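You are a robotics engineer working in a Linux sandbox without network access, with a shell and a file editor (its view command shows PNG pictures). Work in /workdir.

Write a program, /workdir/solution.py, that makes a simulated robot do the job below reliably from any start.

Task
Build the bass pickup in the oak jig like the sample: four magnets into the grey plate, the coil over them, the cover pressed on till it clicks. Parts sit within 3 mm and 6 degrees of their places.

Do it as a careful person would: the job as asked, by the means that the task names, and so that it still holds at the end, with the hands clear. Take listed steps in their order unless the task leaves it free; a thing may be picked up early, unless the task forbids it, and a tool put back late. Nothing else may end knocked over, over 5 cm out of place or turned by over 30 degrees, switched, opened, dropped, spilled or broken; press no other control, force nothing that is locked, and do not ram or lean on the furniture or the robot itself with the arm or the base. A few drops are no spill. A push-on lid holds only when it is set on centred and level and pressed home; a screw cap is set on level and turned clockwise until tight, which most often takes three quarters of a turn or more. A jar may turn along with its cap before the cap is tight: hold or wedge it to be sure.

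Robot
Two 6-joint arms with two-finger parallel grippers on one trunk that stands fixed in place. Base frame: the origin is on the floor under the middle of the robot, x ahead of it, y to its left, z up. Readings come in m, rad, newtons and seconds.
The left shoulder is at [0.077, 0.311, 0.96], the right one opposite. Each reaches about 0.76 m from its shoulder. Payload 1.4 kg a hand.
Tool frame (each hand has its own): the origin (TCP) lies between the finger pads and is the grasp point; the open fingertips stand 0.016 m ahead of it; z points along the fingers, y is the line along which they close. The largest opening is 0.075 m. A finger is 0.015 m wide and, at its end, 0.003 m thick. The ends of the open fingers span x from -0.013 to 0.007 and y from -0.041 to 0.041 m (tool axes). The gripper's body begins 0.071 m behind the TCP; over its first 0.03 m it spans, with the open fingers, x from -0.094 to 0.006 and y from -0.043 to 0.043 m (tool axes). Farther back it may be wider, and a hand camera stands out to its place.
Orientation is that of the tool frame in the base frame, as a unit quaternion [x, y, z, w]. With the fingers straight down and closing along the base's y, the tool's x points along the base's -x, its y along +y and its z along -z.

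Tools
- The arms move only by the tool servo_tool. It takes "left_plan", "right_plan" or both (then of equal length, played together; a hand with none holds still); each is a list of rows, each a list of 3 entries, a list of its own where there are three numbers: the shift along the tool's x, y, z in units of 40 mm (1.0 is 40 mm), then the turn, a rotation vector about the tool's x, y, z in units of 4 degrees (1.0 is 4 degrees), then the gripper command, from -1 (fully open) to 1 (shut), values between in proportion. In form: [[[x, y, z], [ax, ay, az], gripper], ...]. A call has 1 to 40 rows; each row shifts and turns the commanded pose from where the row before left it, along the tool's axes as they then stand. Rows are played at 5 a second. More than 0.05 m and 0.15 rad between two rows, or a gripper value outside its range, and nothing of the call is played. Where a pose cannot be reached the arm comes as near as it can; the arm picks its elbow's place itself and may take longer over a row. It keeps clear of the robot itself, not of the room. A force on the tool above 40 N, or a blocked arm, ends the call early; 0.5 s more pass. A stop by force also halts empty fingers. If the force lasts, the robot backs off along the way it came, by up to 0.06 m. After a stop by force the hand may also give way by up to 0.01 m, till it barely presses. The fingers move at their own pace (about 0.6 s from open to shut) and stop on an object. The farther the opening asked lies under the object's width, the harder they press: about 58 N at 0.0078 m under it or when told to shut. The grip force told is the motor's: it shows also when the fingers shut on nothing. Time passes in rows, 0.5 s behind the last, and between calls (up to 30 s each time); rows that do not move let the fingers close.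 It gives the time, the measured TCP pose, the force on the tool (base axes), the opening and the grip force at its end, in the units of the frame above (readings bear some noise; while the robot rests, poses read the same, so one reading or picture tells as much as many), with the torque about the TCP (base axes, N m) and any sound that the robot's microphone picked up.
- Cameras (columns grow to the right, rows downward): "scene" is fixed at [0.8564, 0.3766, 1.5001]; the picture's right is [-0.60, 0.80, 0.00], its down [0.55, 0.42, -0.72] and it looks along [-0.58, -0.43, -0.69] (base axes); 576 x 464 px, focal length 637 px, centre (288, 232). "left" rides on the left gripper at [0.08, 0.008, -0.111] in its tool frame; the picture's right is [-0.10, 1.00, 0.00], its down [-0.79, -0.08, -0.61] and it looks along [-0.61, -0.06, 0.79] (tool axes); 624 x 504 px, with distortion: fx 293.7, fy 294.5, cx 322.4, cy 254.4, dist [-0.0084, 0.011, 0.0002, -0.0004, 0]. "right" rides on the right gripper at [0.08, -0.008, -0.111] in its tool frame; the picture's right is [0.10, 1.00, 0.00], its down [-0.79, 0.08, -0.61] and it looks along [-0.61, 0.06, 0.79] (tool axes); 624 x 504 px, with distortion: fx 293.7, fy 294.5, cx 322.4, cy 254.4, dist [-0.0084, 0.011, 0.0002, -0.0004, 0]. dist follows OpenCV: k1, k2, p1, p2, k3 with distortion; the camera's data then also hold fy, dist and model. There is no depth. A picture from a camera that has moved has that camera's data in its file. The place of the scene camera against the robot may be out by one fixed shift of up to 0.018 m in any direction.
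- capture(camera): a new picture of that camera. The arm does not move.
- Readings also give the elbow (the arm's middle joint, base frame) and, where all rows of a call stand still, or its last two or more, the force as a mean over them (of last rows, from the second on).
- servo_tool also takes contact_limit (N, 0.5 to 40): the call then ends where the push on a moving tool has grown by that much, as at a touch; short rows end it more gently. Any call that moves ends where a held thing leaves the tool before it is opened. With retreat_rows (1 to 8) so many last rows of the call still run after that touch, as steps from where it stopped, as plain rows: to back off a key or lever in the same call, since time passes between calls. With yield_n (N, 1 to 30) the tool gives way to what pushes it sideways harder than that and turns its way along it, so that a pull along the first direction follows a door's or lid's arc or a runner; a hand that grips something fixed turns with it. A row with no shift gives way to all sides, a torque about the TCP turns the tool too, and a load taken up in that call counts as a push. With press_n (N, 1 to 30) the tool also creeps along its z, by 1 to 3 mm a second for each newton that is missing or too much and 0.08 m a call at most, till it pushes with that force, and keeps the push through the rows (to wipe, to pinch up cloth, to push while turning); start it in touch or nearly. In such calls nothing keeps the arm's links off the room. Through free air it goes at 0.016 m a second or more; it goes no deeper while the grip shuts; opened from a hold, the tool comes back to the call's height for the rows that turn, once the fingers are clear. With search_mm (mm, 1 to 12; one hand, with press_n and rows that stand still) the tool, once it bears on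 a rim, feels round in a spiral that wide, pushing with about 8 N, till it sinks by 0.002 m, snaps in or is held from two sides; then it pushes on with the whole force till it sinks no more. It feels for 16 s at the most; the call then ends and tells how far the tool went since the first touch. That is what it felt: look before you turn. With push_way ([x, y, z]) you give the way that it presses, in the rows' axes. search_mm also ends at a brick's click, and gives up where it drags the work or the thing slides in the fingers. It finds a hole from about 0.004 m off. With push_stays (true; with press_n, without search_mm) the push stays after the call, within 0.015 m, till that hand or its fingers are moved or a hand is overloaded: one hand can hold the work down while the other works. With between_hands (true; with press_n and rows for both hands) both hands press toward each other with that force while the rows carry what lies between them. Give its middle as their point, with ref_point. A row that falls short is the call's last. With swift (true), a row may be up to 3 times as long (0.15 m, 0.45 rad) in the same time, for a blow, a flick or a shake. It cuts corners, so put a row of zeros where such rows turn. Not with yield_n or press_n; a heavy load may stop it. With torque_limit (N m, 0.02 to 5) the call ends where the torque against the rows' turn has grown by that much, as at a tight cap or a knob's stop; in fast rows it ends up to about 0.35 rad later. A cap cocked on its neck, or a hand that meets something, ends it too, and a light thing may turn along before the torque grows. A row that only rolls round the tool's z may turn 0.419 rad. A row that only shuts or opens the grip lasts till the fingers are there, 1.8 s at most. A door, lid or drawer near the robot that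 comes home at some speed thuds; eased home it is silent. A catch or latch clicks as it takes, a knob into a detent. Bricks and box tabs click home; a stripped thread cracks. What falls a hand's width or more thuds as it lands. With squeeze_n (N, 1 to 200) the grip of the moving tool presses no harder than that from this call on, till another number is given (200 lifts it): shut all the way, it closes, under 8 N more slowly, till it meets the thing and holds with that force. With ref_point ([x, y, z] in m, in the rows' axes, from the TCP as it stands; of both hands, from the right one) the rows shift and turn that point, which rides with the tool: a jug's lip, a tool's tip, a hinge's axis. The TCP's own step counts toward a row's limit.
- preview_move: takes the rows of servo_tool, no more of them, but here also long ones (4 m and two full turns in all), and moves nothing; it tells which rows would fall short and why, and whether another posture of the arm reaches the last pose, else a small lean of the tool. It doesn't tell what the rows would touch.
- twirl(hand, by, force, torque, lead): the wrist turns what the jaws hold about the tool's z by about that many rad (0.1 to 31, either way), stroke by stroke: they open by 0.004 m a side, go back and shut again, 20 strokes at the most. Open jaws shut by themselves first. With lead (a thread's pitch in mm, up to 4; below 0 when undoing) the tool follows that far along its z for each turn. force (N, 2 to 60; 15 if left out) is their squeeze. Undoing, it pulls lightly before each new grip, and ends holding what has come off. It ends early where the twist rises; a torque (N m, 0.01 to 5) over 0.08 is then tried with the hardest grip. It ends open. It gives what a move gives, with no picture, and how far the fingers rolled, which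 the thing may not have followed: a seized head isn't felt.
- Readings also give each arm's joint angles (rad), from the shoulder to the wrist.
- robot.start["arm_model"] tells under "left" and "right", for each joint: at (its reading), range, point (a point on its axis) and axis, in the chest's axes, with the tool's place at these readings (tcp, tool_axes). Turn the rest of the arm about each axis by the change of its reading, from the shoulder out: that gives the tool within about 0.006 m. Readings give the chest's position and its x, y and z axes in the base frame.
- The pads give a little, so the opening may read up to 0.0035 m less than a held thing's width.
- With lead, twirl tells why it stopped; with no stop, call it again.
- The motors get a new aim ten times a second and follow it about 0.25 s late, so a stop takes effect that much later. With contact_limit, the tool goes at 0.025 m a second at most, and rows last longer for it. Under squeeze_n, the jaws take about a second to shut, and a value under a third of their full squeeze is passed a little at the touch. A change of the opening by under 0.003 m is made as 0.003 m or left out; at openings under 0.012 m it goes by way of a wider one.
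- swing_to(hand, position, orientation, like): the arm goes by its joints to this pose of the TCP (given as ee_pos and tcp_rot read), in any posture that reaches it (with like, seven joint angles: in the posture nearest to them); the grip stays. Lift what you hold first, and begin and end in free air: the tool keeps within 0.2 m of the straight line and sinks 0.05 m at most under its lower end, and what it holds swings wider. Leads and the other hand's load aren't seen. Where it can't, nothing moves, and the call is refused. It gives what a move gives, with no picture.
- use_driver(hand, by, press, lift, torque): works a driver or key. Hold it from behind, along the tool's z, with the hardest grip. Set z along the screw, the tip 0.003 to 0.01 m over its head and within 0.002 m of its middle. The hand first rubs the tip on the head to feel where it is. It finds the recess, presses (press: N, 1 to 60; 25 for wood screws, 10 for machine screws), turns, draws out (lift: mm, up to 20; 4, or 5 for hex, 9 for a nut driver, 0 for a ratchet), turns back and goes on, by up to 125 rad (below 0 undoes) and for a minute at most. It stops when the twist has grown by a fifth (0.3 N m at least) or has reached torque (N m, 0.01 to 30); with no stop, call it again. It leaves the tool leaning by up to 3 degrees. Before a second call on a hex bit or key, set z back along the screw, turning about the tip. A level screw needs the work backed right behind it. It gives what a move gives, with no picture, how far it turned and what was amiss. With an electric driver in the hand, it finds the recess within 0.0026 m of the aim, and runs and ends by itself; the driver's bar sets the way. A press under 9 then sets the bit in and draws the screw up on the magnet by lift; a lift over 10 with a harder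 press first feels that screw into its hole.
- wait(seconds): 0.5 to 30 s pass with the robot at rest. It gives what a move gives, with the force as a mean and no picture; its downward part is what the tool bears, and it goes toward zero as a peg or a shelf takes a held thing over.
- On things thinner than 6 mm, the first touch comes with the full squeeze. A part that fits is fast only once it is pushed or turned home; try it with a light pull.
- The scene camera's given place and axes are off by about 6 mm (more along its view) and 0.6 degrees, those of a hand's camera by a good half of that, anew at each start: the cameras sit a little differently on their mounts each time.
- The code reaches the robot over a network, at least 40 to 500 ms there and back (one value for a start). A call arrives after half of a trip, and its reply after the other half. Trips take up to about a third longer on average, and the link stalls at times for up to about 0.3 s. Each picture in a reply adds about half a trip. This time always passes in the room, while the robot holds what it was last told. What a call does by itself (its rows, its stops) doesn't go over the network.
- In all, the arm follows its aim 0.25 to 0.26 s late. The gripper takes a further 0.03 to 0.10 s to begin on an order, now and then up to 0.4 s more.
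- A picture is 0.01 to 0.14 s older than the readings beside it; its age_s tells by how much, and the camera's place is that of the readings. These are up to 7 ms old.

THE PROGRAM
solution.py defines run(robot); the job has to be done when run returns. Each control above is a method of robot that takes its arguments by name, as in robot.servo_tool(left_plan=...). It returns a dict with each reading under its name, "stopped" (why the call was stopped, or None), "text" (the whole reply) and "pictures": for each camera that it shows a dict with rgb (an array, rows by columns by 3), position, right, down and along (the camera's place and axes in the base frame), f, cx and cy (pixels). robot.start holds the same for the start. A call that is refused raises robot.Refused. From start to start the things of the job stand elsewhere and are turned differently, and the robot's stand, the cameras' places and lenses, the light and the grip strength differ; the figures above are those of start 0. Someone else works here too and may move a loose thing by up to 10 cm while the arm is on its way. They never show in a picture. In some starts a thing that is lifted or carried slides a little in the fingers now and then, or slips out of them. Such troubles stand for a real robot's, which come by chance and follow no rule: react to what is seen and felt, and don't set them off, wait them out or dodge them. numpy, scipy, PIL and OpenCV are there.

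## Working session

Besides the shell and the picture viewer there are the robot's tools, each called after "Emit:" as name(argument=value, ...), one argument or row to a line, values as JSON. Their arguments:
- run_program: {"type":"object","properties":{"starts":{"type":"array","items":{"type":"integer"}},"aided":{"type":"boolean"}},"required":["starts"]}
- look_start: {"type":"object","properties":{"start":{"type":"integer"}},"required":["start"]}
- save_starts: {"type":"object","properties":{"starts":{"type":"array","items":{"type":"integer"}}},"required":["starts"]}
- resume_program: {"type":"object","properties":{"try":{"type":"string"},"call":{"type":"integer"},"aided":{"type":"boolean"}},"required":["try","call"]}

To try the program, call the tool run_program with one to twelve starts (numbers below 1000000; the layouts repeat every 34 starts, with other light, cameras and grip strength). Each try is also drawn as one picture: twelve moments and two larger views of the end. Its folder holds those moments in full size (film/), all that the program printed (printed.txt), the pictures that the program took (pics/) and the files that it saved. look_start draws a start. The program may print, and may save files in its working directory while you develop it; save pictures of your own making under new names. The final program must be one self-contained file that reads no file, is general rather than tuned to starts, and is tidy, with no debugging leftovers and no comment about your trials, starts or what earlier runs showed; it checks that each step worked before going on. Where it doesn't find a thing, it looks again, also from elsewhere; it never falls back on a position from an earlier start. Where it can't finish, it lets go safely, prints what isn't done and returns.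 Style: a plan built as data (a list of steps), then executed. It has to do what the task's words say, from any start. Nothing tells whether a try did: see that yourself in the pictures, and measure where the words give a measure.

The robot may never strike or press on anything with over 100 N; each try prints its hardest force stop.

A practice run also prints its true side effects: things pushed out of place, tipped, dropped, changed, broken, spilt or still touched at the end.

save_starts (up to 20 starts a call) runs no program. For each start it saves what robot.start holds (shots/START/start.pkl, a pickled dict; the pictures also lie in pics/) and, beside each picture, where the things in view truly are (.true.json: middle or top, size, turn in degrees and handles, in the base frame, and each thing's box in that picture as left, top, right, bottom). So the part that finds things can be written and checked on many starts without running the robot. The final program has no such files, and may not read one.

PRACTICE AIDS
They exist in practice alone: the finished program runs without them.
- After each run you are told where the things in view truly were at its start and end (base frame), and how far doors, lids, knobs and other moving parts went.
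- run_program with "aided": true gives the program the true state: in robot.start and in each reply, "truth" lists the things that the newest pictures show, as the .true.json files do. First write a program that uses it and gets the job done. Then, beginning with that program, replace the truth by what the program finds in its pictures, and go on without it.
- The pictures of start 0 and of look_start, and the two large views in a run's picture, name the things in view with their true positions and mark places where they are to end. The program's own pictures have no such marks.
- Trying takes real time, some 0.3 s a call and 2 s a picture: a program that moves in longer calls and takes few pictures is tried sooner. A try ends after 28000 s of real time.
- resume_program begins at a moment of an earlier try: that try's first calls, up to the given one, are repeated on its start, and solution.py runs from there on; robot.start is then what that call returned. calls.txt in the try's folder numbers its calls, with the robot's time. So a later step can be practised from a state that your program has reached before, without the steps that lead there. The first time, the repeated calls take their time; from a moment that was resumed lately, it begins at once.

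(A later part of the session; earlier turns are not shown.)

View /workdir/runs/063_start398/film.png

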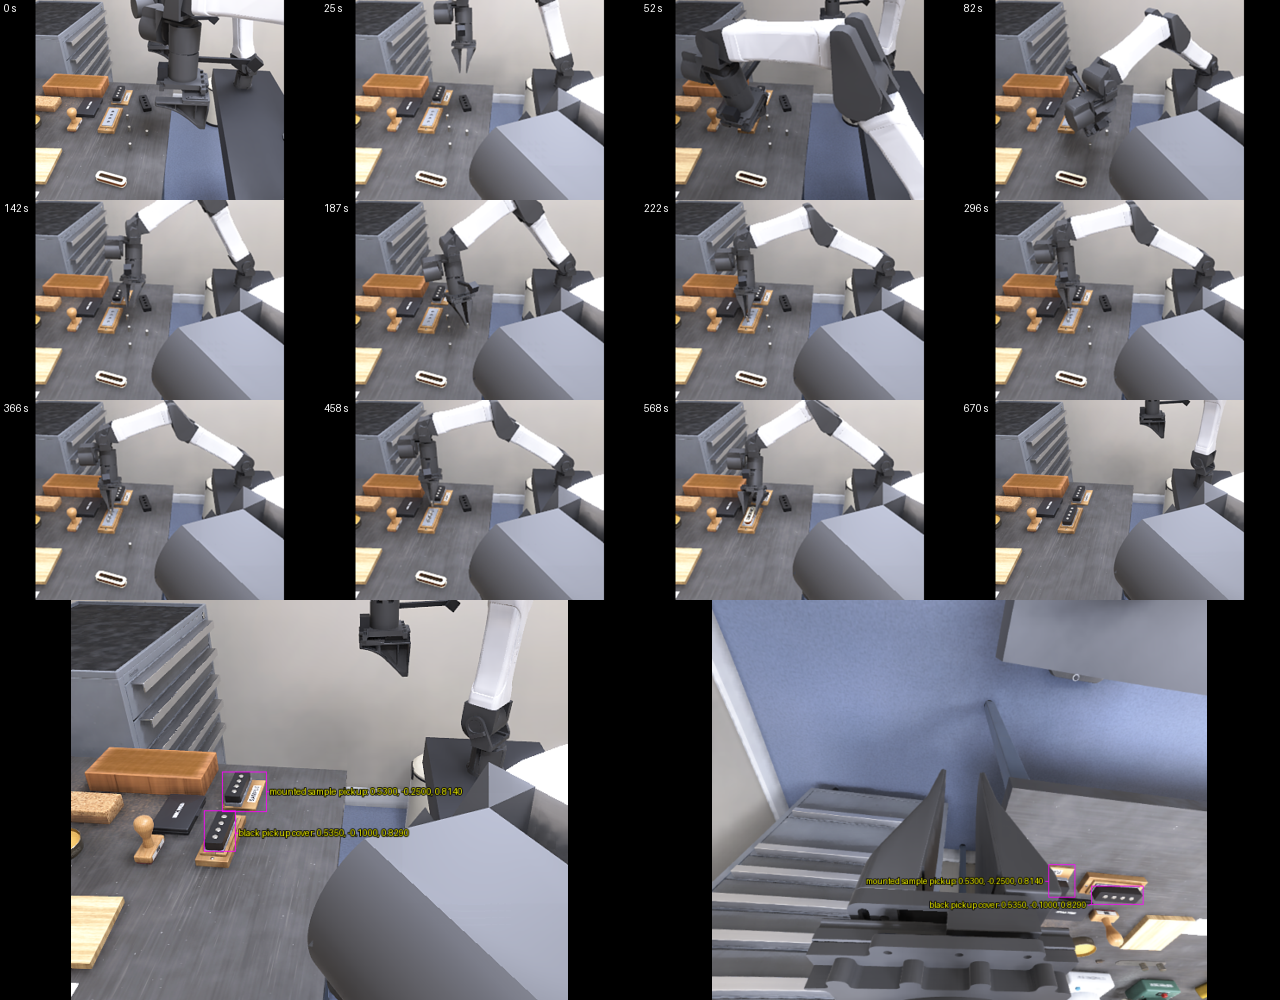

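```bash
cd /workdir && sed -n 1,420p solution.py
```

```text
"""Builds the bass pickup in its jig: four magnets into the plate, the coil over them, the cover on top.

The arms read their own pose only roughly, so every picture of a hand camera is used twice: to place
the parts and to refine a model of that arm's errors.  Lengths are in metres, angles in radians, poses
are 4 x 4 matrices, and small motions are (turn, shift) six-vectors.
"""
import functools
import itertools
from collections import Counter
from dataclasses import dataclass, replace
from typing import Callable

import cv2
import numpy as np
from scipy.spatial.transform import Rotation

MM = 0.001
DEG = np.pi / 180
HANDS = ("right", "left")
TABLE = 0.800               # height of the bench top
PLATE = TABLE + 21 * MM     # height of the grey plate's face
PITCH = 19 * MM             # from hole to hole
HOLES = (np.arange(4) - 1.5) * PITCH
HOLE_DEPTH = 5 * MM
PROUD = 1.5 * MM            # how far the cover stands above its seat till it is pressed home
DRIFT = 2.5 * MM            # how far a part may go aside while it is lowered into its seat
WIDE = 75 * MM              # largest opening of the fingers
RETRIES = 6                 # how often a step that failed is tried again


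class Trouble(Exception):
    """A step did not work out."""


# ---------------------------------------------------------------- geometry

def pose(shift=(0, 0, 0), turn=(0, 0, 0)):
    shift, turn = np.broadcast_arrays(np.asarray(shift, float), np.asarray(turn, float))
    out = np.zeros(shift.shape[:-1] + (4, 4))
    out[..., :3, :3] = Rotation.from_rotvec(turn.reshape(-1, 3).copy()).as_matrix().reshape(turn.shape + (3,))
    out[..., :3, 3] = shift
    out[..., 3, 3] = 1
    return out


def motion(six):
    return pose(six[..., 3:], six[..., :3])


def as_six(frame):
    turn = Rotation.from_matrix(frame[..., :3, :3].reshape(-1, 3, 3)).as_rotvec()
    return np.concatenate([turn.reshape(frame.shape[:-2] + (3,)), frame[..., :3, 3]], -1)


def inverse(frame):
    return np.linalg.inv(frame)


def apply(frame, points):
    return points @ np.swapaxes(frame[..., :3, :3], -1, -2) + frame[..., None, :3, 3]


def skew(vector):
    return np.cross(np.eye(3), vector[..., None, :])


def adjoint(frame):
    """Carries a small motion from the axes of a frame into those of its parent."""
    out = np.zeros(frame.shape[:-2] + (6, 6))
    out[..., :3, :3] = out[..., 3:, 3:] = frame[..., :3, :3]
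    out[..., 3:, :3] = skew(frame[..., :3, 3]) @ frame[..., :3, :3]
    return out


def level(place, yaw=0.0):
    return pose(place, np.multiply.outer(yaw, (0, 0, 1)))


def raised(frame, height):
    return pose(np.multiply.outer(height, (0, 0, 1))) @ frame


def yaw_of(frame):
    return np.arctan2(frame[..., 1, 0], frame[..., 0, 0])


def pointing_down(lean=0.0, tilt=0.0):
    """Tool axes over a level thing: leaning about the closing line (camera on top), tilted across it."""
    return (pose(turn=np.multiply.outer(tilt, (1, 0, 0))) @ np.diag([-1.0, 1, -1, 1])
            @ pose(turn=np.multiply.outer(lean, (0, 1, 0))))


class Chain:
    """The nominal kinematics of one arm."""

    USED = [0, 1, 3, 4, 5, 6]

    def __init__(self, model, origin):
        self.zero = np.array(model["at"])[self.USED]
        self.low, self.high = np.array(model["range"])[self.USED].T
        axes = np.array(model["axis"])[self.USED]
        axes /= np.linalg.norm(axes, axis=1, keepdims=True)
        self.points = np.array(model["point"])[self.USED] + origin
        self.screws = np.c_[axes, np.cross(self.points, axes)]
        self.spins = np.zeros((6, 4, 4))
        self.spins[:, :3, :3], self.spins[:, :3, 3] = skew(axes), self.screws[:, 3:]
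        self.tool = pose(np.array(model["tcp"]) + origin,
                         Rotation.from_matrix(np.array(model["tool_axes"]).T).as_rotvec())

    def links(self, joints):
        """How each link has moved from where the model gives it."""
        angle = (joints - self.zero)[..., None, None]
        own = np.eye(4) + np.sin(angle) * self.spins + (1 - np.cos(angle)) * (self.spins @ self.spins)
        return np.stack(list(itertools.accumulate(np.moveaxis(own, -3, 0), np.matmul)), -3)

    def forward(self, joints):
        return self.links(joints)[..., -1, :, :] @ self.tool

    def jacobian(self, joints):
        """The tool's pose, and its motion in its own axes for a turn of each joint."""
        links = self.links(joints)
        tool = links[..., -1, :, :] @ self.tool
        columns = adjoint(inverse(tool)[..., None, :, :] @ links) @ self.screws[..., None]
        return tool, np.swapaxes(columns[..., 0], -1, -2)

    def solve(self, target, joints=None):
        """Joint angles for a pose, elbow up; NaN where it is out of reach."""
        if joints is None:
            wrist = apply(target, np.array([[-0.043, 0, -0.13]]))[..., 0, :2] - self.points[0, :2]
            bearing = np.arctan2(wrist[..., 1], wrist[..., 0])
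            roll = (bearing - np.arctan2(-target[..., 0, 1], target[..., 1, 1]) + np.pi) % (2 * np.pi) - np.pi
            sense = np.sign(self.screws[0, 2])      # the arms mirror each other
            joints = np.stack(np.broadcast_arrays(sense * bearing, 0.8, 1.5, 0.9, np.pi / 2, sense * roll), -1)
        for _ in range(25):
            tool, slope = self.jacobian(joints)
            miss = as_six(inverse(tool) @ target)
            if np.abs(miss).max() < 1e-6:
                break
            back = np.swapaxes(slope, -1, -2)
            step = np.linalg.solve(back @ slope + 1e-6 * np.eye(6), back @ miss[..., None])[..., 0]
            joints = joints + step / np.maximum(1, np.abs(step).max(-1, keepdims=True) / 0.4)
        return np.where(np.abs(miss).max(-1, keepdims=True) < 1e-4, joints, np.nan)

    def room(self, joints, elbow=0.62):
        """How far the worst joint is from its end; a nearly straight elbow counts as an end."""
        low = np.maximum(self.low, [-9, -9, elbow, -9, 0.5, -9])
        high = np.minimum(self.high, [9, 9, 9, 9, 2.64, 9])
        return np.nan_to_num(np.minimum(joints - low, high - joints).min(-1), nan=-1.0)


# ---------------------------------------------------------------- shapes and pictures

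GREY, BLUE, WARM, TINT = range(4)


@dataclass
class Edge:
    """A line of points where one of these colour channels steps along the normals: up (sign 1), down or either way."""
    points: np.ndarray
    normals: np.ndarray
    channels: list
    sign: int
    slant: tuple = (-99, 99)    # it shows to rays that cross it outward by so much for each unit that they fall


def rounded(length, width, radius, z=0.0, x=0.0, step=3 * MM):
    """Points and outward normals round a level rectangle with round corners."""
    points, normals = [], []
    half = np.array([length, width]) / 2 - radius
    for quarter, corner in enumerate(half * [[1, 1], [-1, 1], [-1, -1], [1, -1]]):
        count = max(4, int(2 * radius / step)) if radius > 3.5 * MM else 0
        for angle in (quarter + (np.arange(count) + 0.5) / max(count, 1)) * np.pi / 2:
            normals.append([np.cos(angle), np.sin(angle)])
            points.append(corner)
        normal = np.array([-np.sin(quarter * np.pi / 2), np.cos(quarter * np.pi / 2)])
        side = 2 * half[quarter % 2]
        count = int(side / step)
        for run in (np.arange(count) + 0.5) / max(count, 1) * side:
            normals.append(normal)
            points.append(corner + run * np.array([-normal[1], normal[0]]))
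    normals = np.pad(normals, ((0, 0), (0, 1)))
    return np.pad(points, ((0, 0), (0, 1))) + radius * normals + [x, 0, z], normals


def circles(diameter, places=(0,), heights=(0,), step=3 * MM):
    rings = [rounded(diameter, diameter, diameter / 2, z, x, step) for x in places for z in heights]
    return np.vstack([ring[0] for ring in rings]), np.vstack([ring[1] for ring in rings])


class Shape:
    """A kind of thing.  Its frame lies in the middle of its top, x along its length, z up."""

    def __init__(self, name, size, corner, proof, edges):
        self.name, self.size, self.corner = name, np.array(size), corner
        self.proof = proof      # the share of its outline that has to show where it is expected
        self.round = size[0] == size[1]
        counts = [len(edge.points) for edge in edges]
        self.points = np.vstack([edge.points for edge in edges])
        self.normals = np.vstack([edge.normals for edge in edges])
        self.edges = edges
        self.line = np.repeat(range(len(edges)), counts)
        self.sign = np.repeat([edge.sign for edge in edges], counts)
        self.uses = np.repeat([np.isin(range(4), edge.channels) for edge in edges], counts, axis=0)
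        self.slant = np.repeat([edge.slant for edge in edges], counts, axis=0).T
        self.shell = np.vstack([rounded(size[0], size[1], corner, z)[0] for z in (0, -size[2])])
        self.doubt = np.array([0.003 if self.round else 0.015] * 3 + [2 * MM] * 3)      # of a first guess at its pose


JIG = Shape("jig", (130 * MM, 56 * MM, 21 * MM), 3 * MM, 0.62, [
    Edge(*circles(10.2 * MM, HOLES), [GREY], 1),
    Edge(*rounded(96 * MM, 34 * MM, 3 * MM), [BLUE], -1),
    Edge(*rounded(130 * MM, 56 * MM, 3 * MM, -7.3 * MM, step=4 * MM), [WARM], -1, (0, 0.9)),
    Edge(*rounded(130 * MM, 56 * MM, 3 * MM, -20.5 * MM, step=4 * MM), [WARM], -1, (-99, 0))])
SAMPLE = Shape("sample", (98 * MM, 38 * MM, 29 * MM), 3 * MM, 0.62, [
    Edge(*circles(9.2 * MM, HOLES), [GREY], -1)])
MAGNET = Shape("magnet", (9.5 * MM, 9.5 * MM, 21 * MM), 4.75 * MM, 0.5, [
    Edge(*circles(9.3 * MM, heights=[-0.7 * MM], step=1.5 * MM), [GREY, TINT], -1)])
COIL = Shape("coil", (85 * MM, 25 * MM, 12 * MM), 10 * MM, 0.62, [
    Edge(*rounded(85 * MM, 25 * MM, 10 * MM), [BLUE], -1),
    Edge(*rounded(68 * MM, 11 * MM, 4 * MM), [BLUE], 1)])
COVER = Shape("cover", (92 * MM, 31 * MM, 15.5 * MM), 4 * MM, 0.62, [
    Edge(*circles(10.4 * MM, HOLES), [GREY], 1),
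    Edge(*rounded(92 * MM, 31 * MM, 4 * MM, step=5 * MM), [GREY], 0, (0, 99)),
    Edge(*rounded(92 * MM, 31 * MM, 4 * MM, -15.5 * MM, step=5 * MM), [GREY], 0, (-99, 0))])
COVER_IN_JIG = Shape("cover", COVER.size, COVER.corner, 0.5, [
    Edge(*circles(11.2 * MM, HOLES), [GREY], 1),
    Edge(*rounded(92 * MM, 31 * MM, 4 * MM, step=4 * MM), [GREY, WARM], 1, (0, 99)),
    Edge(*rounded(92 * MM, 31 * MM, 4 * MM, -15.5 * MM, step=4 * MM), [GREY, WARM], 1, (-99, 0))])
COVER_PLAY = pose(np.array(list(itertools.product((0, -3, 3), (0, -2, 2), [0]))) * MM)     # where it may lie, from its seat

# Corners of one finger in the tool frame with the hand shut, and the lines that its camera sees of it.
FINGER = np.array([[6.15, 2.65, 15.86], [6.41, 7.43, -11.91], [6.85, 26.95, -59.9],
                   [4.81, 0.22, 16.39], [-8.83, -0.31, 11.37], [-44.02, 1.76, -28.8]]) * MM
FINGER_LINES = ((0, 1, 8), (1, 2, 16), (3, 0, 2), (4, 3, 3), (5, 4, 16))
FINGER_ROOT = np.array([[7, 0, -66], [7, 38, -66], [-60, 0, -60], [-60, 30, -60]]) * MM
PALM_ROW = 365              # below this row a hand camera sees only its own gripper


def fingers(opening):
    """The outline of both fingers as the camera on that hand sees it."""
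    points, normals = [], []
    for side, (a, b, count) in itertools.product((1, -1), FINGER_LINES):
        start, end = (FINGER[[a, b]] + [0, opening / 2, 0]) * [1, side, 1]
        share = np.linspace(0.12, 0.88, count) if count > 2 else np.array([0.4, 0.6])
        normal = side * np.cross(end - start, start - [0.08, 0, -0.111])
        points.append(start + np.outer(share, end - start))
        normals.append(np.tile(normal / np.linalg.norm(normal), (count, 1)))
    return Shape("fingers", (WIDE, WIDE / 2, WIDE), 0, 0.55, [Edge(np.vstack(points), np.vstack(normals), [BLUE], 1)])


@dataclass
class Sighting:
    """A shape fitted in a picture.  Moving it by a small motion m misfits by slope @ m + misfit."""
    pose: np.ndarray        # in the camera's frame
    slope: np.ndarray
    misfit: np.ndarray
    seen: float             # share of the outline that was in view
    found: float            # share of that which showed where it should


class Picture:
    """One camera picture with its lens.  All points are given in the camera's frame."""

    def __init__(self, data):
        self.rgb = data["rgb"]
        self.focal = np.array([data["f"], data.get("fy", data["f"])])
        self.centre = np.array([data["cx"], data["cy"]])
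        self.bend = np.array(data.get("dist", np.zeros(5)))
        axes = np.array([data["right"], data["down"], data["along"]]).T
        self.told = pose(data["position"], Rotation.from_matrix(axes).as_rotvec())
        self.blocked = np.zeros(self.rgb.shape[:2], np.uint8)

    @property
    @functools.lru_cache(maxsize=3)
    def channels(self):
        red, green, blue = cv2.split(self.rgb.astype(np.float32))
        return np.dstack([(red + green + blue) / 3, blue, red - blue, 100 * (red + 20) / (blue + 20)])

    def project(self, points):
        depth = np.maximum(points[..., 2], 0.01)
        x, y = points[..., 0] / depth, points[..., 1] / depth
        k1, k2, p1, p2, k3 = self.bend
        r2 = np.minimum(x * x + y * y, 4)
        gain = 1 + r2 * (k1 + r2 * (k2 + r2 * k3))
        return np.stack([x * gain + 2 * p1 * x * y + p2 * (r2 + 2 * x * x),
                         y * gain + 2 * p2 * x * y + p1 * (r2 + 2 * y * y)], -1) * self.focal + self.centre

    @staticmethod
    def sample(image, pixels, outside=0, blend=cv2.INTER_LINEAR):
        flat = pixels.reshape(-1, pixels.shape[-2], 2).astype(np.float32)
        return cv2.remap(image, flat, None, blend, borderValue=outside).reshape(pixels.shape[:-1] + image.shape[2:])

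    def hidden(self, solids, margin=2):
        """A mask of what is blocked anyway and of what these convex solids cover."""
        mask = np.zeros_like(self.blocked)
        for solid in solids:
            cv2.fillConvexPoly(mask, cv2.convexHull(np.round(self.project(solid)).astype(np.int32)), 1)
        mask[:2] = mask[-2:] = mask[:, :2] = mask[:, -2:] = 1
        return self.blocked | cv2.dilate(mask, cv2.getStructuringElement(cv2.MORPH_ELLIPSE, (2 * margin + 1,) * 2))

    def outline(self, shape, frame, mask):
        """Pixels and pixel normals of a shape's edge points, which of them face the camera and which are in view."""
        points = apply(frame, shape.points)
        normals = shape.normals @ frame[:3, :3].T
        along = np.cross(points if shape.name == "fingers" else frame[:3, 2], normals)
        pixels = self.project(points)
        run = self.project(points + 1e-4 * along) - pixels
        across = run[:, ::-1] * [1, -1] / np.maximum(np.linalg.norm(run, axis=1, keepdims=True), 1e-12)
        across *= np.sign(np.sum((self.project(points + 1e-4 * normals) - pixels) * across, 1, keepdims=True))
        slant = np.sum(points * normals, 1) / np.maximum(np.abs(points @ frame[:3, 2]), 0.01)
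        facing = (slant > shape.slant[0]) & (slant < shape.slant[1])
        return pixels, across, facing, facing & (self.sample(mask, pixels, 1, cv2.INTER_NEAREST) == 0)

    def steps(self, shape, pixels, across, reach):
        """How far along each normal the expected step lies, and its height."""
        run = np.arange(-reach - 1.5, reach + 1.51, 0.5)
        strip = (pixels[:, None] + run[:, None] * across[:, None]
                 + np.multiply.outer([-1, 0, 1], across[:, None, ::-1] * [1, -1]))
        profile = self.sample(self.channels, strip, 0, cv2.INTER_CUBIC).mean(0)
        rise = (profile[:, 4:] + profile[:, 3:-1] - profile[:, 1:-3] - profile[:, :-4]) / 3
        sign = shape.sign[:, None, None]
        rise = np.where(sign == 0, np.abs(rise), sign * rise)
        rise = np.where(shape.uses[:, None], rise, -np.inf).max(-1)
        peak = (rise[:, 1:-1] >= rise[:, :-2]) & (rise[:, 1:-1] >= rise[:, 2:])
        best = (rise[:, 1:-1] * peak * np.exp(-0.5 * (run[3:-3] / reach) ** 2)).argmax(1)
        rows = np.arange(len(best))
        before, top, after = (rise[rows, best + i] for i in range(3))
        offset = run[best + 3] + 0.5 * np.clip(0.5 * (before - after) / np.minimum(before - 2 * top + after, -1e-6), -1, 1)
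        return offset, top * peak[rows, best]

    def fit(self, shape, frame, doubt, mask, reach=4.0, faint=4.0):
        """Fits a shape's outline, starting from a pose that is good to about `doubt` (a six-vector)."""
        lines = np.eye(shape.line.max() + 1)[shape.line]
        nudges = motion(1e-5 * np.eye(6))
        start, widths = frame, np.zeros(lines.shape[1])
        for span in np.geomspace(reach, 1.5, 4):
            pixels, across, facing, visible = self.outline(shape, frame, mask)
            offset, height = self.steps(shape, pixels, across, np.ceil(span))
            used = visible & (height > faint)
            if used.sum() < 6:
                return Sighting(start, np.zeros((6, 6)), np.zeros(6), visible.sum() / facing.sum(), 0.0)
            moved = self.project(apply(frame @ nudges, shape.points))
            slope = np.c_[np.sum((moved - pixels) * across, -1).T / 1e-5, lines][used]
            firm = 1 / np.r_[doubt, np.full(len(widths), 0.4)]
            strayed = np.r_[as_six(inverse(start) @ frame), 0 * widths]
            change = np.r_[np.zeros(6), widths]
            for scale in span * np.array([1, 0.5, 0.3, 0.2, 0.2]):
                weight = 1 / np.hypot(1, (slope @ change - offset[used]) / scale) / max(0.45, span / 3)
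                change = np.linalg.lstsq(np.vstack([slope * weight[:, None], np.diag(firm)]),
                                         np.r_[offset[used] * weight, -strayed * firm], rcond=None)[0]
            frame, widths = frame @ motion(change[:6]), change[6:]
        misfit = slope @ change - offset[used]
        system = np.vstack([np.c_[slope[:, 6:], slope[:, :6], misfit] * weight[:, None],
                            np.c_[np.diag(firm[6:]), np.zeros((len(widths), 6)), widths * firm[6:]]])
        reduced = np.linalg.qr(system, mode="r")[len(widths):len(widths) + 6, len(widths):]
        return Sighting(frame, reduced[:, :6], reduced[:, 6], visible.sum() / facing.sum(),
                        np.sum(np.abs(misfit) < 0.6) / visible.sum())

    def shades(self, frame, *radii):
        """The brightness on rings round the origin of a frame."""
        rings = apply(frame, np.multiply.outer(radii, circles(10 * MM)[1]))
        return self.sample(self.channels, self.project(rings))[..., GREY]

    def bright_disc(self, frame):
        """Whether an evenly bright spot lies here on an evenly darker ground, as a magnet's end does on the bench."""
        inner, outer = self.shades(frame, 1 * MM, 2.5 * MM), self.shades(frame, 7.5 * MM, 10 * MM)
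        step = np.median(inner) - np.median(outer)
        return step > 0.2 * np.median(outer) and np.percentile(inner, 10) - np.percentile(outer, 90) > 0.65 * step

    def search(self, shape, frame, half, yaws, mask, scales=(1.0,), cell=1.25 * MM):
        """Slides a shape's top outline over the plane of `frame`; gives (score, pose, scale), best first."""
        pad = int(0.6 * shape.size[0] / cell) + 3
        xs, ys = (np.arange(-n, n + 1) * cell for n in np.round(np.array(half) / cell).astype(int) + pad)
        pixels = self.project(apply(frame, np.stack(np.broadcast_arrays(xs, ys[:, None], 0.0), -1)))
        free = 1 - self.sample(mask, pixels, 1, cv2.INTER_NEAREST).astype(np.float32)
        if not free.any():
            return []
        top = np.flatnonzero((shape.points[:, 2] > -1 * MM) & (shape.sign != 0))
        plan = self.sample(self.channels, pixels)
        bearings = np.arange(16, dtype=np.float32)[:, None, None] * np.float32(np.pi / 8)
        fits = {}
        for channel in np.flatnonzero(shape.uses[top].any(0)):
            flat = cv2.GaussianBlur(np.log(plan[..., channel] + 20), (0, 0), 0.8)
            dx, dy = cv2.Sobel(flat, -1, 1, 0) / 8, cv2.Sobel(flat, -1, 0, 1) / 8
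            size = np.hypot(dx, dy)
            cosine = (dx * np.cos(bearings) + dy * np.sin(bearings)) / (size + 1e-6)
            fits[channel] = cosine * cosine * cosine * (size / (size + 0.025) * free)
        slopes = {line: np.max([fits[channel] for channel in shape.edges[line].channels], 0)
                  for line in set(shape.line[top])}
        best = np.zeros((len(ys) - 2 * pad, len(xs) - 2 * pad), np.float32)
        choice = np.zeros(best.shape, int)
        options = list(itertools.product(yaws, scales))
        for index, (yaw, scale) in enumerate(options):
            turn = level((0, 0, 0), yaw)
            cells = np.round(apply(turn, shape.points[top])[:, :2] * scale / cell).astype(int) + pad
            normals = apply(turn, shape.normals[top]) * shape.sign[top, None]
            ways = np.round(np.arctan2(normals[:, 1], normals[:, 0]) * 8 / np.pi).astype(int) % 16
            total, count = np.zeros_like(best), np.zeros_like(best)
            for (column, row), way, line in zip(cells, ways, shape.line[top]):
                window = np.s_[row:row + best.shape[0], column:column + best.shape[1]]
                total += slopes[line][way][window]
                count += free[window]
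            total /= np.maximum(count, 0.7 * len(top))
            choice[total > best] = index
            best = np.maximum(best, total)
        peaks = np.argwhere((best > 0.25) & (best == cv2.dilate(best, np.ones((9, 9)))))
        found = [(best[row, column], frame @ level((xs[column + pad], ys[row + pad], 0), options[choice[row, column]][0]),
                  options[choice[row, column]][1]) for row, column in peaks]
        return sorted(found, key=lambda entry: -entry[0])


# ---------------------------------------------------------------- what is known of the arms and the parts

class Calibration:
    """How the true pose of one hand follows from its joint readings."""

    # Joint zeros, sag of the three lifting joints, play in the joints, the arm's foot, the tool's seat.
    ZERO, SAG, PLAY, FOOT, SEAT = np.s_[0:6], np.s_[6:9], np.s_[9:15], np.s_[15:21], np.s_[21:27]
    USUAL = np.r_[np.zeros(6), -0.015, -0.06, -0.08, np.array([2.8, 1.1, 0, 0, 1.6, 0]) * 1e-3, np.zeros(12)]
    DOUBT = np.r_[[0.04] * 6, 0.02, 0.035, 0.05, [0.001] * 6, [0.004] * 3, [2 * MM] * 3, [0.005] * 3, [1.5 * MM] * 3]
```

```bash
cd /workdir && sed -n 420,830p solution.py
```

```text
    DOUBT = np.r_[[0.04] * 6, 0.02, 0.035, 0.05, [0.001] * 6, [0.004] * 3, [2 * MM] * 3, [0.005] * 3, [1.5 * MM] * 3]

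    def __init__(self, chain, mount):
        self.chain = chain
        self.mount = mount      # the camera in the tool frame
        self.errors = self.USUAL.copy()

    def levers(self, joints):
        """How much the wrist rises for a turn of each lifting joint."""
        tool, slope = self.chain.jacobian(joints)
        moves = adjoint(pose((0.043, 0, 0.13))) @ slope
        return (tool[..., None, 2, :3] @ moves[..., 3:, 1:4])[..., 0, :]

    def bent(self, joints, pull):
        change = self.errors[self.ZERO] + self.errors[self.PLAY] * pull + 0 * joints
        change[..., 1:4] += self.errors[self.SAG] * self.levers(joints)
        return change

    def foot(self):
        origin = pose(self.chain.points[0])
        return origin @ motion(self.errors[self.FOOT]) @ inverse(origin)

    def tool(self, joints, pull=0.0):
        return self.foot() @ self.chain.forward(joints + self.bent(joints, pull)) @ motion(self.errors[self.SEAT])

    def slope(self, joints, pull):
        """The tool's motion in its own axes for a change of each error."""
        tool, turns = self.chain.jacobian(joints + self.bent(joints, pull))
        return np.concatenate([turns, turns[..., 1:4] * self.levers(joints)[..., None, :], turns * pull[..., None, :],
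                               adjoint(inverse(tool) @ pose(self.chain.points[0])), np.eye(6) + 0 * turns], -1)

    def joints(self, tool, near=None, pull=0.0):
        """The readings at which the tool truly has this pose; NaN where it is out of reach."""
        true = self.chain.solve(inverse(self.foot()) @ tool @ inverse(motion(self.errors[self.SEAT])), near)
        known = np.nan_to_num(true)
        return true - self.bent(known - self.bent(known, pull), pull)


class Thing:
    """Something that rests level at a known height, or askew where it has fallen."""

    def __init__(self, shape, frame, askew=False):
        self.shape, self.askew = shape, askew
        tilt = as_six(level((0, 0, 0), -yaw_of(frame)) @ frame)[:2] if askew else (0, 0)
        self.state = np.r_[tilt, yaw_of(frame), frame[:3, 3]]       # roll, pitch, yaw, x, y, z
        self.free = np.s_[:] if askew else np.s_[2:5]               # those of them that are measured

    @property
    def xy(self):
        return self.state[3:5]

    @property
    def top(self):
        return self.state[5]

    @property
    def pose(self):
        return level(self.state[3:], self.state[2]) @ pose(turn=self.state[:3] * [1, 1, 0])

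    def slope(self):
        """Its motion in its own axes for a change of each measured part of its state."""
        slope = adjoint(inverse(self.pose) @ pose(self.state[3:]))
        slope[:, :2] = np.eye(6, 2)
        return slope[:, self.free]


class View:
    """A picture of a hand camera, the readings at that time, and the things measured in it."""

    def __init__(self, picture, calibration, joints, pull, loose=1.0):
        self.picture, self.calibration, self.joints, self.pull = picture, calibration, joints, pull
        self.stray = np.zeros(6)    # what the calibration does not explain of this one pose
        self.doubt = loose * np.array([0.0015] * 3 + [0.4 * MM] * 3)
        self.sightings = {}
        self.hints = {}             # by shape, what a search of the whole picture gave

    @property
    def tool(self):
        return self.calibration.tool(self.joints, self.pull) @ motion(self.stray)

    @property
    def camera(self):
        return self.tool @ self.calibration.mount


class World:
    """Adjusts the calibrations and the places of the things to all views at once."""

    FIRST, LATEST = 12, 36      # how many of the first and of the latest views are kept
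    ALIKE = 6                   # and how many from one posture

    def __init__(self):
        self.views = []
        self.cost = 0.0

    def adjust(self, rounds=3):
        views = [view for view in self.views if view.sightings]
        arms = list(dict.fromkeys(view.calibration for view in views))
        things = list(dict.fromkeys(thing for view in views for thing in view.sightings))
        blocks = ([(arm, arm.errors, arm.USUAL, arm.DOUBT) for arm in arms]
                  + [(thing, thing.state[thing.free], thing.state[thing.free].copy(),
                      np.r_[1, 1, 0.01 if thing.shape.round else 1, 1, 1, 1][thing.free]) for thing in things]
                  + [(view, view.stray, 0, view.doubt) for view in views])
        ends = np.cumsum([0] + [len(block[1]) for block in blocks])
        span = {block[0]: np.arange(a, b) for block, a, b in zip(blocks, ends, ends[1:])}
        firm = 1 / np.concatenate([block[3] for block in blocks] or [[]])
        for _ in range(rounds if views else 0):
            strayed = np.concatenate([values - usual for _, values, usual, _ in blocks]) * firm
            matrix, pressure, cost = np.diag(firm ** 2), strayed * firm, strayed @ strayed
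            frames, freedoms = {thing: thing.pose for thing in things}, {thing: thing.slope() for thing in things}
            for arm in arms:
                own = [view for view in views if view.calibration is arm]
                joints, pull, stray = (np.array(part) for part in zip(*((v.joints, v.pull, v.stray) for v in own)))
                tools, slopes = arm.tool(joints, pull) @ motion(stray), arm.slope(joints, pull)
                index, seen, sights = zip(*((i, *entry) for i, v in enumerate(own) for entry in v.sightings.items()))
                in_tool = inverse(tools[list(index)]) @ np.array([frames[thing] for thing in seen])
                misses = as_six(inverse(arm.mount @ np.array([sight.pose for sight in sights])) @ in_tool)
                for i, thing, sight, miss, by_tool in zip(index, seen, sights, misses, -adjoint(inverse(in_tool))):
                    rows = sight.slope @ np.c_[by_tool @ slopes[i], freedoms[thing], by_tool]
                    misfit = sight.slope @ miss + sight.misfit
                    columns = np.r_[span[arm], span[thing], span[own[i]]]
                    matrix[np.ix_(columns, columns)] += rows.T @ rows
                    pressure[columns] += rows.T @ misfit
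                    cost += misfit @ misfit
            step = -np.linalg.solve(matrix, pressure)
            self.cost = cost + step @ pressure
            for owner, values, _, _ in blocks:
                values += step[span[owner]]
            if np.abs(step).max() < 0.002:
                break

    def accept(self, view, thing, sighting, limit=40.0):
        """Takes a sighting in, unless it is a weak one that contradicts the others."""
        if view not in self.views:
            self.views.append(view)
            later = self.views[self.FIRST:]
            alike = [other for other in later
                     if other.calibration is view.calibration and np.abs(other.joints - view.joints).max() < 0.07]
            if len(alike) > self.ALIKE or len(later) > self.LATEST:
                self.views.remove((alike if len(alike) > self.ALIKE else later)[0])
                self.adjust()
        before, state, doubt = self.cost, thing.state.copy(), view.doubt
        earlier = {other: other.sightings[thing] for other in self.views if thing in other.sightings}
        anchored = any(other.shape is JIG for other in view.sightings)
        vague = sighting.slope * [0.02, 0.006, 0.002, 0.1 * MM, 0.1 * MM, 0.5 * MM]     # the shapes are not exact
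        soften = np.linalg.inv(np.linalg.cholesky(np.eye(6) + vague @ vague.T))
        view.sightings[thing] = replace(sighting, slope=soften @ sighting.slope, misfit=soften @ sighting.misfit)
        self.adjust(5)
        mistakable = anchored and thing.shape.round
        if self.cost > before + limit and (sighting.found > 0.85 or sighting.found * sighting.seen > 0.6 and not mistakable):
            if anchored:        # the part has been nudged
                for other in earlier:
                    del other.sightings[thing]
            else:               # the arm has strayed more than usual
                view.doubt = 4 * doubt
            self.adjust(5)
        if self.cost < before + limit:
            return True
        del view.sightings[thing]
        for other, old in earlier.items():
            other.sightings[thing] = old
        view.stray[:], thing.state[:], view.doubt, self.cost = 0, state, doubt, before
        self.adjust(5)
        return False


# ---------------------------------------------------------------- one arm with its camera

class Arm:
    """Moves one arm through true poses, allowing for its calibration and for the friction in its joints."""

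    FRICTION = np.array([4, 18, 12, 13, 10, 6]) * 1e-3     # how far a joint trails its command
    STIFFNESS = np.array([80, 80, 80, 10, 10, 10])         # newton metres for each radian that it trails
    LIFTING = np.array([0, 1, 1, 1, 0, 0], bool)           # the joints that move the tool up and down
    MOST_GIVE = np.array([1, 1, 1, 1, 2, 2]) * 0.18        # trailing by more counts as being blocked

    def __init__(self, robot, hand):
        self.robot, self.hand = robot, hand
        self.chain = Chain(robot.start["arm_model"][hand], np.array(robot.start["chest position"]))
        self.heard = ""             # all sounds so far
        self.load = None
        self.take(robot.start)
        told = pose(robot.start[hand + "_ee_pos"], Rotation.from_quat(robot.start[hand + "_tcp_rot"]).as_rotvec())
        self.told_mount = inverse(told) @ Picture(robot.start["pictures"][hand]).told
        self.calibration = Calibration(self.chain, self.told_mount)
        self.aim = self.chain.solve(told, self.joints)      # the joint angles last commanded
        self.lead = np.outer((-0.8, 0.8), self.FRICTION)    # command minus outcome, turning back and forth
        self.grip = WIDE
        self.way = np.ones(6)       # which way each joint turned in the last descent
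        self.finger_sightings = []

    def take(self, reply):
        self.heard += str(reply.get("heard", ""))
        self.joints = np.array(reply[self.hand + "_joint angles"])[Chain.USED]
        self.opening = reply[self.hand + "_opening"]
        self.stray = np.zeros(6)
        if self.load and abs(self.opening - self.load.hold.width) > 4 * MM:
            name, self.load = self.load.shape.name, None
            self.relax()
            raise Trouble(f"the {name} is not in the fingers")
        return reply

    @property
    def pull(self):
        return np.clip((self.joints - self.aim) / self.FRICTION * 2, -1, 1)

    @property
    def tool(self):
        return self.calibration.tool(self.joints, self.pull) @ motion(self.stray)

    def row(self, six):
        return [(six[3:] / 0.04).tolist(), (six[:3] / (4 * DEG)).tolist(), float(1 - 2 * self.grip / WIDE)]

    def send(self, path, rest, pace=1.0):
        """Commands these joint angles in turn, then rests for some rows; tells whether all of it was played."""
        stations = [self.aim]
        for goal in np.clip(np.reshape(path, (-1, 6)), self.chain.low + 0.005, self.chain.high - 0.005):
            start = stations[-1]
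            poses = self.chain.forward(np.linspace(start, goal, 9))
            steps = as_six(inverse(poses[:-1]) @ poses[1:]) * 8
            size = max(np.linalg.norm(steps[:, :3], axis=1).max() / 0.12, np.linalg.norm(steps[:, 3:], axis=1).max() / 0.035)
            stations += list(np.linspace(start, goal, int(size / pace) + 2)[1:])
        poses = self.chain.forward(np.array(stations + stations[-1:] * rest))
        rows = [self.row(six) for six in as_six(inverse(poses[:-1]) @ poses[1:])]
        for first in range(0, len(rows), 40):
            reply = self.take(self.robot.servo_tool(**{self.hand + "_plan": rows[first:first + 40]}))
            if reply["stopped"] or any("out of reach" in key for key in reply):
                return False
        self.aim = stations[-1]
        return True

    def play(self, path=(), grip=None, rest=0, pace=1.0):
        self.grip = self.grip if grip is None else grip
        if not self.send(path, rest, pace):
            self.relax()
            raise Trouble(f"the {self.hand} arm was stopped on its way")

    def swing(self, joints):
        """Commands joint angles outright, which also ends any doubt about what was last commanded."""
        target = self.chain.forward(joints)
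        self.take(self.robot.swing_to(hand=self.hand, position=target[:3, 3].tolist(),
                                      orientation=Rotation.from_matrix(target[:3, :3]).as_quat().tolist(),
                                      like=np.insert(joints, 2, 0).tolist()))
        self.aim = joints

    def along(self, tools):
        path = self.calibration.joints(tools)
        if not np.isfinite(path).all():
            raise Trouble(f"the {self.hand} arm cannot reach that far")
        return path

    def leads(self, way):
        return np.where(way > 0, self.lead[1], self.lead[0])

    def descend(self, target, up):
        """Comes straight down onto a pose, against the direction up, with every joint already pulling its way."""
        path = self.along(pose(np.linspace(20 * MM * up, 0, 5)) @ target)
        self.way = np.where(path[-1] >= path[0], 1, -1)
        slack = np.clip(0.012 - np.abs(path[-1] - path[0]), 0.003, 0.006)
        self.play([path[0] + self.leads(-self.way) - self.way * slack], rest=1)
        self.play(path + self.leads(self.way), rest=2)

    def sink(self, depth, lag=3 * MM, drift=np.inf):
        """Creeps on downward after a descent, till the tool is held back by that lag or goes aside by that drift."""
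        ease = np.where(self.LIFTING, np.inf, 0.55 * self.FRICTION)     # or the other joints would creep too
        start, aim = self.calibration.tool(self.joints), np.clip(self.aim, self.joints - ease, self.joints + ease)
        depths = np.linspace(0, depth, int(1.5 * depth / lag) + 2)
        path = self.along(raised(start, -depths))
        for joints, depth in zip(path[1:], depths[1:]):
            self.play([aim + joints - path[0]], rest=1)
            moved = self.calibration.tool(self.joints)[:3, 3] - start[:3, 3]
            if moved[2] + depth > lag or np.linalg.norm(moved[:2]) > drift:
                return

    def learn(self, target, share):
        """Notes by how much the joints have missed the target of the last descent."""
        goal, reached = self.along(np.array([target, self.tool]))
        self.lead[(self.way > 0).astype(int), np.arange(6)] += share * np.clip(goal - reached, -0.03, 0.03)
        self.lead = np.clip(self.lead, -0.02 - self.FRICTION, 0.02 + self.FRICTION)

    def rise(self, height):
        """Goes straight up by that much, or as far as the arm reaches."""
        path = self.calibration.joints(raised(self.tool, np.linspace(0, height, 6)), self.joints)
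        path = path[np.logical_and.accumulate(self.chain.room(path, 0.5) > min(0, self.chain.room(self.joints, 0.5) - 0.01))]
        if len(path) > 1:
            way = np.clip((path[-1] - path[0]) / 0.015, -1, 1)
            self.play(path + np.abs(way) * self.leads(way), rest=1)

    def relax(self):
        """Stops pushing on whatever the hand touches."""
        try:
            self.swing(self.joints)
        except self.robot.Refused:      # it is too near the robot's body, so it goes back to where it came from
            origin, self.aim = self.aim, self.joints
            self.send([origin], rest=2)
            self.swing(self.joints)

    def give(self, joints, point, force):
        """By how much the joints trail their commands under a push at a point of the tool, both in its axes."""
        wrench = np.concatenate([np.cross(point, force), force], -1)
        return (wrench[..., None, :] @ self.chain.jacobian(joints)[1])[..., 0, :] / self.STIFFNESS

    def press(self, point, force):
        """Pushes with this force, in the axes of the bench, at a point of the tool that is in touch already."""
        goal = self.joints + self.give(self.joints, point, force @ self.tool[:3, :3])
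        self.play(np.linspace(self.aim, goal, 5)[1:], rest=3)

    def look(self, loose=1.0):
        picture = Picture(self.robot.capture(camera=self.hand)["pictures"][self.hand])
        self.block(picture)
        return View(picture, self.calibration, self.joints, self.pull, loose)

    def block(self, picture):
        finger = np.vstack([FINGER, FINGER_ROOT]) + [0, self.opening / 2, 0]
        seen = inverse(self.calibration.mount)
        picture.blocked = picture.hidden([apply(seen, finger[part] * [1, side, 1]) for side in (1, -1)
                                          for part in ([0, 1, 3, 4, 5], [1, 2, 5, 6, 7, 8, 9])], 3)
        picture.blocked[PALM_ROW:] = 1

    def find_fingers(self, picture):
        """Refines where the camera sits from the outline of the fingers in its picture."""
        shape, told = fingers(self.opening), inverse(self.told_mount)
        picture.blocked[:] = 0
        mask = picture.hidden([])
        frame = inverse(self.calibration.mount)
        if not self.finger_sightings:
            pixels, across, _, _ = picture.outline(shape, told, mask)
            side, depth = np.arange(-10, 10.1, 0.5) * MM, np.arange(-12, 12.1, 3) * MM
            tries = pose(list(itertools.product(side, side, depth))) @ told
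            pixels = picture.project(apply(tries, shape.points))
            shade = np.log(picture.channels[..., BLUE] + 20)
            rise = picture.sample(shade, pixels + 1.5 * across) - picture.sample(shade, pixels - 1.5 * across)
            frame = tries[np.tanh(rise / 0.2).mean(1).argmax()]
        doubt = np.array([0.005] * 3 + [3 * MM] * 3)
        sighting = picture.fit(shape, frame, doubt, mask, faint=2.5)
        if sighting.found > shape.proof:
            self.finger_sightings.append(sighting)
            slopes = [np.diag(1 / doubt)] + [s.slope for s in self.finger_sightings]
            goals = [np.zeros(6)] + [s.slope @ as_six(inverse(told) @ s.pose) - s.misfit for s in self.finger_sightings]
            error = np.linalg.lstsq(np.vstack(slopes), np.concatenate(goals), rcond=None)[0]
            self.calibration.mount = inverse(told @ motion(error))
        self.block(picture)


# ---------------------------------------------------------------- room to move

def hand_surface(opening, load=None):
    """Points on the fingers, the gripper's body, its camera, the wrist and the load, in the tool frame."""
    points = []
    for z in (16, 12, 8, 3, -3, -9, -15, -22, -29, -36, -43, -50, -57, -64):
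        back = np.interp(z, (-64, -29, 8, 16), (-94, -45, -13, -6))
        thick = np.interp(z, (-60, -12, 16), (27, 7.5, 3))
        for x in np.linspace(back, 6.5, 4 if z > -20 else 2):
            points += [(x, side * (opening / 2 / MM + y), z) for side in (1, -1) for y in (0, thick / 2, thick)]
    points += itertools.product((-94, -45, 6), np.linspace(-43, 43, 11), (-71, -101))
    points += itertools.product((62, 98), (-24, -8, 8, 24), (-95, -130))
    points += itertools.product((-78, -8), (-35, 0, 35), (-130, -170))
    return np.vstack([np.array(points) * MM] + ([apply(load.seat, load.shape.shell)] if load else []))


class Bench:
    """Knows how near a point is to the things on the bench, to tall clutter and to the robot's shoulders."""

    CELL = 10 * MM
    XS, YS = np.arange(0.2, 0.85, CELL), np.arange(-0.5, 0.5, CELL)
    ZS = TABLE + np.arange(35, 106, 10) * MM
    LOW = TABLE + 13 * MM       # flat clutter is not mapped: only the fingertips go below this

    def __init__(self, shoulder):
        self.shoulder = np.abs(shoulder[:2])
        self.voxels = np.stack(np.meshgrid(self.XS, self.YS, self.ZS, indexing="ij"), -1)
        self.suspect = np.zeros(self.voxels.shape[:3], bool)
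        self.empty = np.zeros(self.voxels.shape[:3], bool)
        self.heights = np.full(self.voxels.shape[:2], self.LOW)

    def carve(self, view):
        """Space through which the bare bench top shows is empty."""
        picture, mask = view.picture, view.picture.hidden([])
        grey, warm = (cv2.blur(picture.channels[..., channel], (3, 3)) for channel in (GREY, WARM))
        clutter = cv2.dilate(((warm > 0.22 * (grey + 20)) | (grey > 225)).astype(np.uint8), np.ones((5, 5)))
        points = apply(inverse(view.camera), self.voxels.reshape(len(self.XS), -1, 3))
        pixels = picture.project(points)
        seen = (picture.sample(mask, pixels, 1, cv2.INTER_NEAREST) == 0) & (points[..., 2] > 0.05)
        hit = picture.sample(clutter, pixels, 0, cv2.INTER_NEAREST) > 0
        self.suspect |= (seen & hit).reshape(self.empty.shape)
        self.empty |= (seen & ~hit).reshape(self.empty.shape)

    def map(self, things):
        """Tall clutter is what has never shown as empty, from the bench top up, where no known thing stands."""
        layers = np.logical_and.accumulate(self.suspect & ~self.empty, -1).sum(-1)
        for thing in things:
            margin = 45 * MM if thing.shape in (JIG, SAMPLE) else 10 * MM
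            layers[self.gap(thing, self.voxels[:, :, 0] * [1, 1, 0]) < margin] = 0
        self.heights = cv2.dilate(np.r_[self.LOW, self.ZS + 5 * MM][layers], np.ones((3, 3)))

    @staticmethod
    def gap(thing, points):
        local = apply(inverse(thing.pose), points)
        beyond = np.abs(local[..., :2]) - (thing.shape.size[:2] / 2 - thing.shape.corner)
        aside = np.linalg.norm(np.maximum(beyond, 0), axis=-1) + np.minimum(beyond.max(-1), 0) - thing.shape.corner
        return np.maximum(aside, local[..., 2])

    def gaps(self, tools, points, things):
        """For each tool pose, the least distance of these points of the hand to the clutter and to each thing."""
        placed = apply(tools, points)
        rows = np.clip(np.round((placed[..., 0] - self.XS[0]) / self.CELL).astype(int), 0, len(self.XS) - 1)
        columns = np.clip(np.round((placed[..., 1] - self.YS[0]) / self.CELL).astype(int), 0, len(self.YS) - 1)
        ground = self.heights[rows, columns]
        ground[(ground == self.LOW) & (np.linalg.norm(points[:, [0, 2]], axis=1) < 50 * MM)] = TABLE - 5 * MM
        clear = np.minimum(placed[..., 2] - ground, np.linalg.norm(np.abs(placed[..., :2]) - self.shoulder, axis=-1) - 0.07)
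        return np.stack([clear.min(-1)] + [self.gap(thing, placed).min(-1) for thing in things], -1)
```

```bash
cd /workdir && sed -n 830,985p solution.py
```

```text
        return np.stack([clear.min(-1)] + [self.gap(thing, placed).min(-1) for thing in things], -1)


# ---------------------------------------------------------------- choosing how to hold a part

@dataclass
class Hold:
    """One manner of holding a part."""
    shape: Shape
    width: float                # of what is between the fingers
    tips: float                 # height of the fingertips over the part's foot
    plays: tuple                # by how many millimetres the fingers may open wider than that width
    leans: range                # degrees by which the hand may lean
    shifts: tuple = (0,)        # millimetres by which it may be off the part's middle, along it
    sides: tuple = (0,)         # and across it
    tilts: tuple = (0, 4, -4, 8, -8)        # degrees by which the part may be tilted, for the sake of reach

    def grasps(self):
        """Poses of the tool in the frame of the part, and how awkward each is."""
        leans, shifts, sides = (grid.ravel() for grid in np.meshgrid(self.leans, self.shifts, self.sides))
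        tools = pose(np.c_[shifts, sides, 0 * sides] * MM) @ pointing_down(leans * DEG) @ pose((0, 0, -11 * MM))
        lowest = apply(tools, np.array([[-6, 0, 16], [6, 0, 16]]) * MM)[..., 2].min(-1)
        awkward = ((leans - 10) / 55) ** 2 + (shifts != 0) + 0.6 * (sides != 0)
        return raised(tools, self.tips - self.shape.size[2] - lowest), awkward


HOLDS = {
    MAGNET: [Hold(MAGNET, MAGNET.size[1], 9.5 * MM, (14, 9, 6), range(-40, 31, 5), shifts=(0, 3, -3), tilts=(0,))],
    COIL: [Hold(COIL, COIL.size[1], 3 * MM, (14, 8), range(-40, 41, 5)),
           Hold(COIL, 7 * MM, 5 * MM, (7,), range(-40, 21, 10), (0, 14, -14), (9, -9), (0, 8, -8))],    # by one wall
    COVER: [Hold(COVER, COVER.size[1], 5 * MM, (14, 8), range(-40, 41, 5))],
}


@dataclass
class Entry:
    """How one kind of part goes into its seat."""
    first: float                # height over the seat at which it first has to fit
    hover: float                # and at which it is aimed
    urge: float                 # how far the soft arm is urged on when the part meets something


ENTRIES = {
    MAGNET: Entry(HOLE_DEPTH, 10 * MM, 3.5 * MM),
    COIL: Entry(15.5 * MM, 24 * MM, 2 * MM),
    COVER: Entry(12 * MM, 18 * MM, 2.5 * MM),
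}


@dataclass
class Posture:
    """One way for a hand to stand at a part."""
    cost: float
    turn: np.ndarray            # from the part's own frame to the one in which it is held
    opening: float


def postures(arm, bench, things, hold, frame, grasps):
    """For each grasp, the easiest posture in which this arm has the part at that frame."""
    shape, openings = hold.shape, hold.width + np.array(hold.plays) * MM
    yaw, tilt = (grid.ravel() * DEG for grid in np.meshgrid(np.arange(0, 360, 10 if shape.round else 180), hold.tilts))
    foot = pose((0, 0, -shape.size[2]))
    turns = foot @ level((0, 0, 0), yaw) @ pose(turn=np.outer(tilt, (1, 0, 0))) @ inverse(foot)
    turns = raised(turns, np.abs(tilt) * shape.size[1] / 2)
    tools = frame @ turns @ grasps[:, None]
    room = np.minimum(*(arm.chain.room(arm.calibration.joints(raised(tools, height))) + allowance
                        for height, allowance in ((0, 0), (28 * MM, 0.03))))
    things = [thing for thing in things if thing.top > apply(frame, shape.shell)[:, 2].min() + HOLE_DEPTH + 1 * MM]
    costs = np.full(room.shape + openings.shape, np.inf)
    fine = room > 0.03
    for index, opening in enumerate(openings):
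        gaps = bench.gaps(tools[fine], hand_surface(opening), things)
        cramped = 3 * np.sum((1 - np.minimum(gaps / (9 * MM), 1)) ** 2, -1) + 0.4 * index
        costs[fine, index] = np.where(gaps.min(-1) > 0, cramped + 2 * (gaps.min(-1) < 1 * MM), np.inf)
    costs += (3 * (1 - np.minimum(room / 0.3, 1)) ** 2 - 0.2 * np.minimum(room, 0.6) + (tilt / (7 * DEG)) ** 2)[..., None]
    best = [np.unravel_index(cost.argmin(), cost.shape) for cost in costs]
    return [Posture(cost[i, j], turns[i], openings[j]) for cost, (i, j) in zip(costs, best)]


@dataclass
class Transfer:
    """One way to take a part from one place to another."""
    cost: float
    arm: Arm
    hold: Hold
    grasp: np.ndarray
    take: Posture
    put: Posture


@dataclass
class Load:
    """A part in the fingers."""
    shape: Shape
    hold: Hold
    seat: np.ndarray            # its pose in the tool frame


class Hunt:
    """Tells where to try a part next that has not gone in, along the fingers' width and across it."""

    OFFSETS = np.array(list(itertools.product(range(-20, 21), range(-12, 13)))) * 0.2 * MM
    CATCH = np.array([1.7, 1.4]) * MM       # from how far off a part still slides into its seat

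    def __init__(self, grasp):
        self.offset = np.array([1.3 * MM * grasp[2, 0], 0])     # a hand that leans tends to overshoot along its fingers
        self.odds = 1 / (1 + np.sum(((self.OFFSETS - self.offset) / [1.8 * MM, 0.8 * MM]) ** 2, 1)) ** 1.5

    def rule_out(self, misses):
        """The seat is unlikely to be where the part has been: this far from the offset that was tried."""
        for miss in misses:
            self.odds *= 1 - 0.6 * np.exp(-np.linalg.norm((self.OFFSETS - self.offset - miss) / self.CATCH, axis=1) ** 3)
        self.offset = self.OFFSETS[self.odds.argmax()]


# ---------------------------------------------------------------- looking about

PARTS = {COIL: 1, COVER: 1, MAGNET: 4}
SEATS = {0: MAGNET, 1: MAGNET, 2: MAGNET, 3: MAGNET, "coil": COIL, "cover": COVER}
OVERVIEWS = (((0.43, 0.28, -90), (0.41, 0.2, 0), (0.43, 0.12, 90), (0.43, 0.0, 70)),       # x, y outward, yaw of the hand
             ((0.52, 0.3, 60), (0.33, 0.26, -60), (0.33, 0.08, -30), (0.5, 0.14, -50)))


class Lookout:
    """Moves the arms over the bench, and keeps track of what is on it."""

    def __init__(self, robot):
        self.robot = robot
        self.arms = [Arm(robot, hand) for hand in HANDS]
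        self.world, self.bench = World(), Bench(self.arms[0].chain.points[0])
        self.jig = self.sample = None
        self.loose = []         # parts that lie about
        self.put = {}           # parts that were put into the jig, by their seats
        self.fitted = {}        # those of them that showed there at the last look
        self.working = None     # the arm that is over the bench

    @property
    def things(self):
        return [thing for thing in (self.jig, self.sample, *self.loose, *self.fitted.values()) if thing]

    @property
    def fallen(self):
        return [thing for thing in self.loose if thing.askew]

    @property
    def cocked(self):
        """The holes in which a magnet leans so far that the coil would not go over it."""
        holes = [] if "coil" in self.fitted else list(self.fitted)
        return [hole for hole in holes if np.linalg.norm(self.fitted[hole].xy - self.seat(hole)[:2, 3]) > 2.2 * MM]

    def seat(self, name):
        """Where a part belongs."""
        shape = SEATS[name]
        if shape is MAGNET:
            return self.jig.pose @ pose((HOLES[name], 0, shape.size[2] - HOLE_DEPTH))
        holes = apply(self.jig.pose, np.outer(HOLES, (1, 0, 0)))[:, :2]
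```

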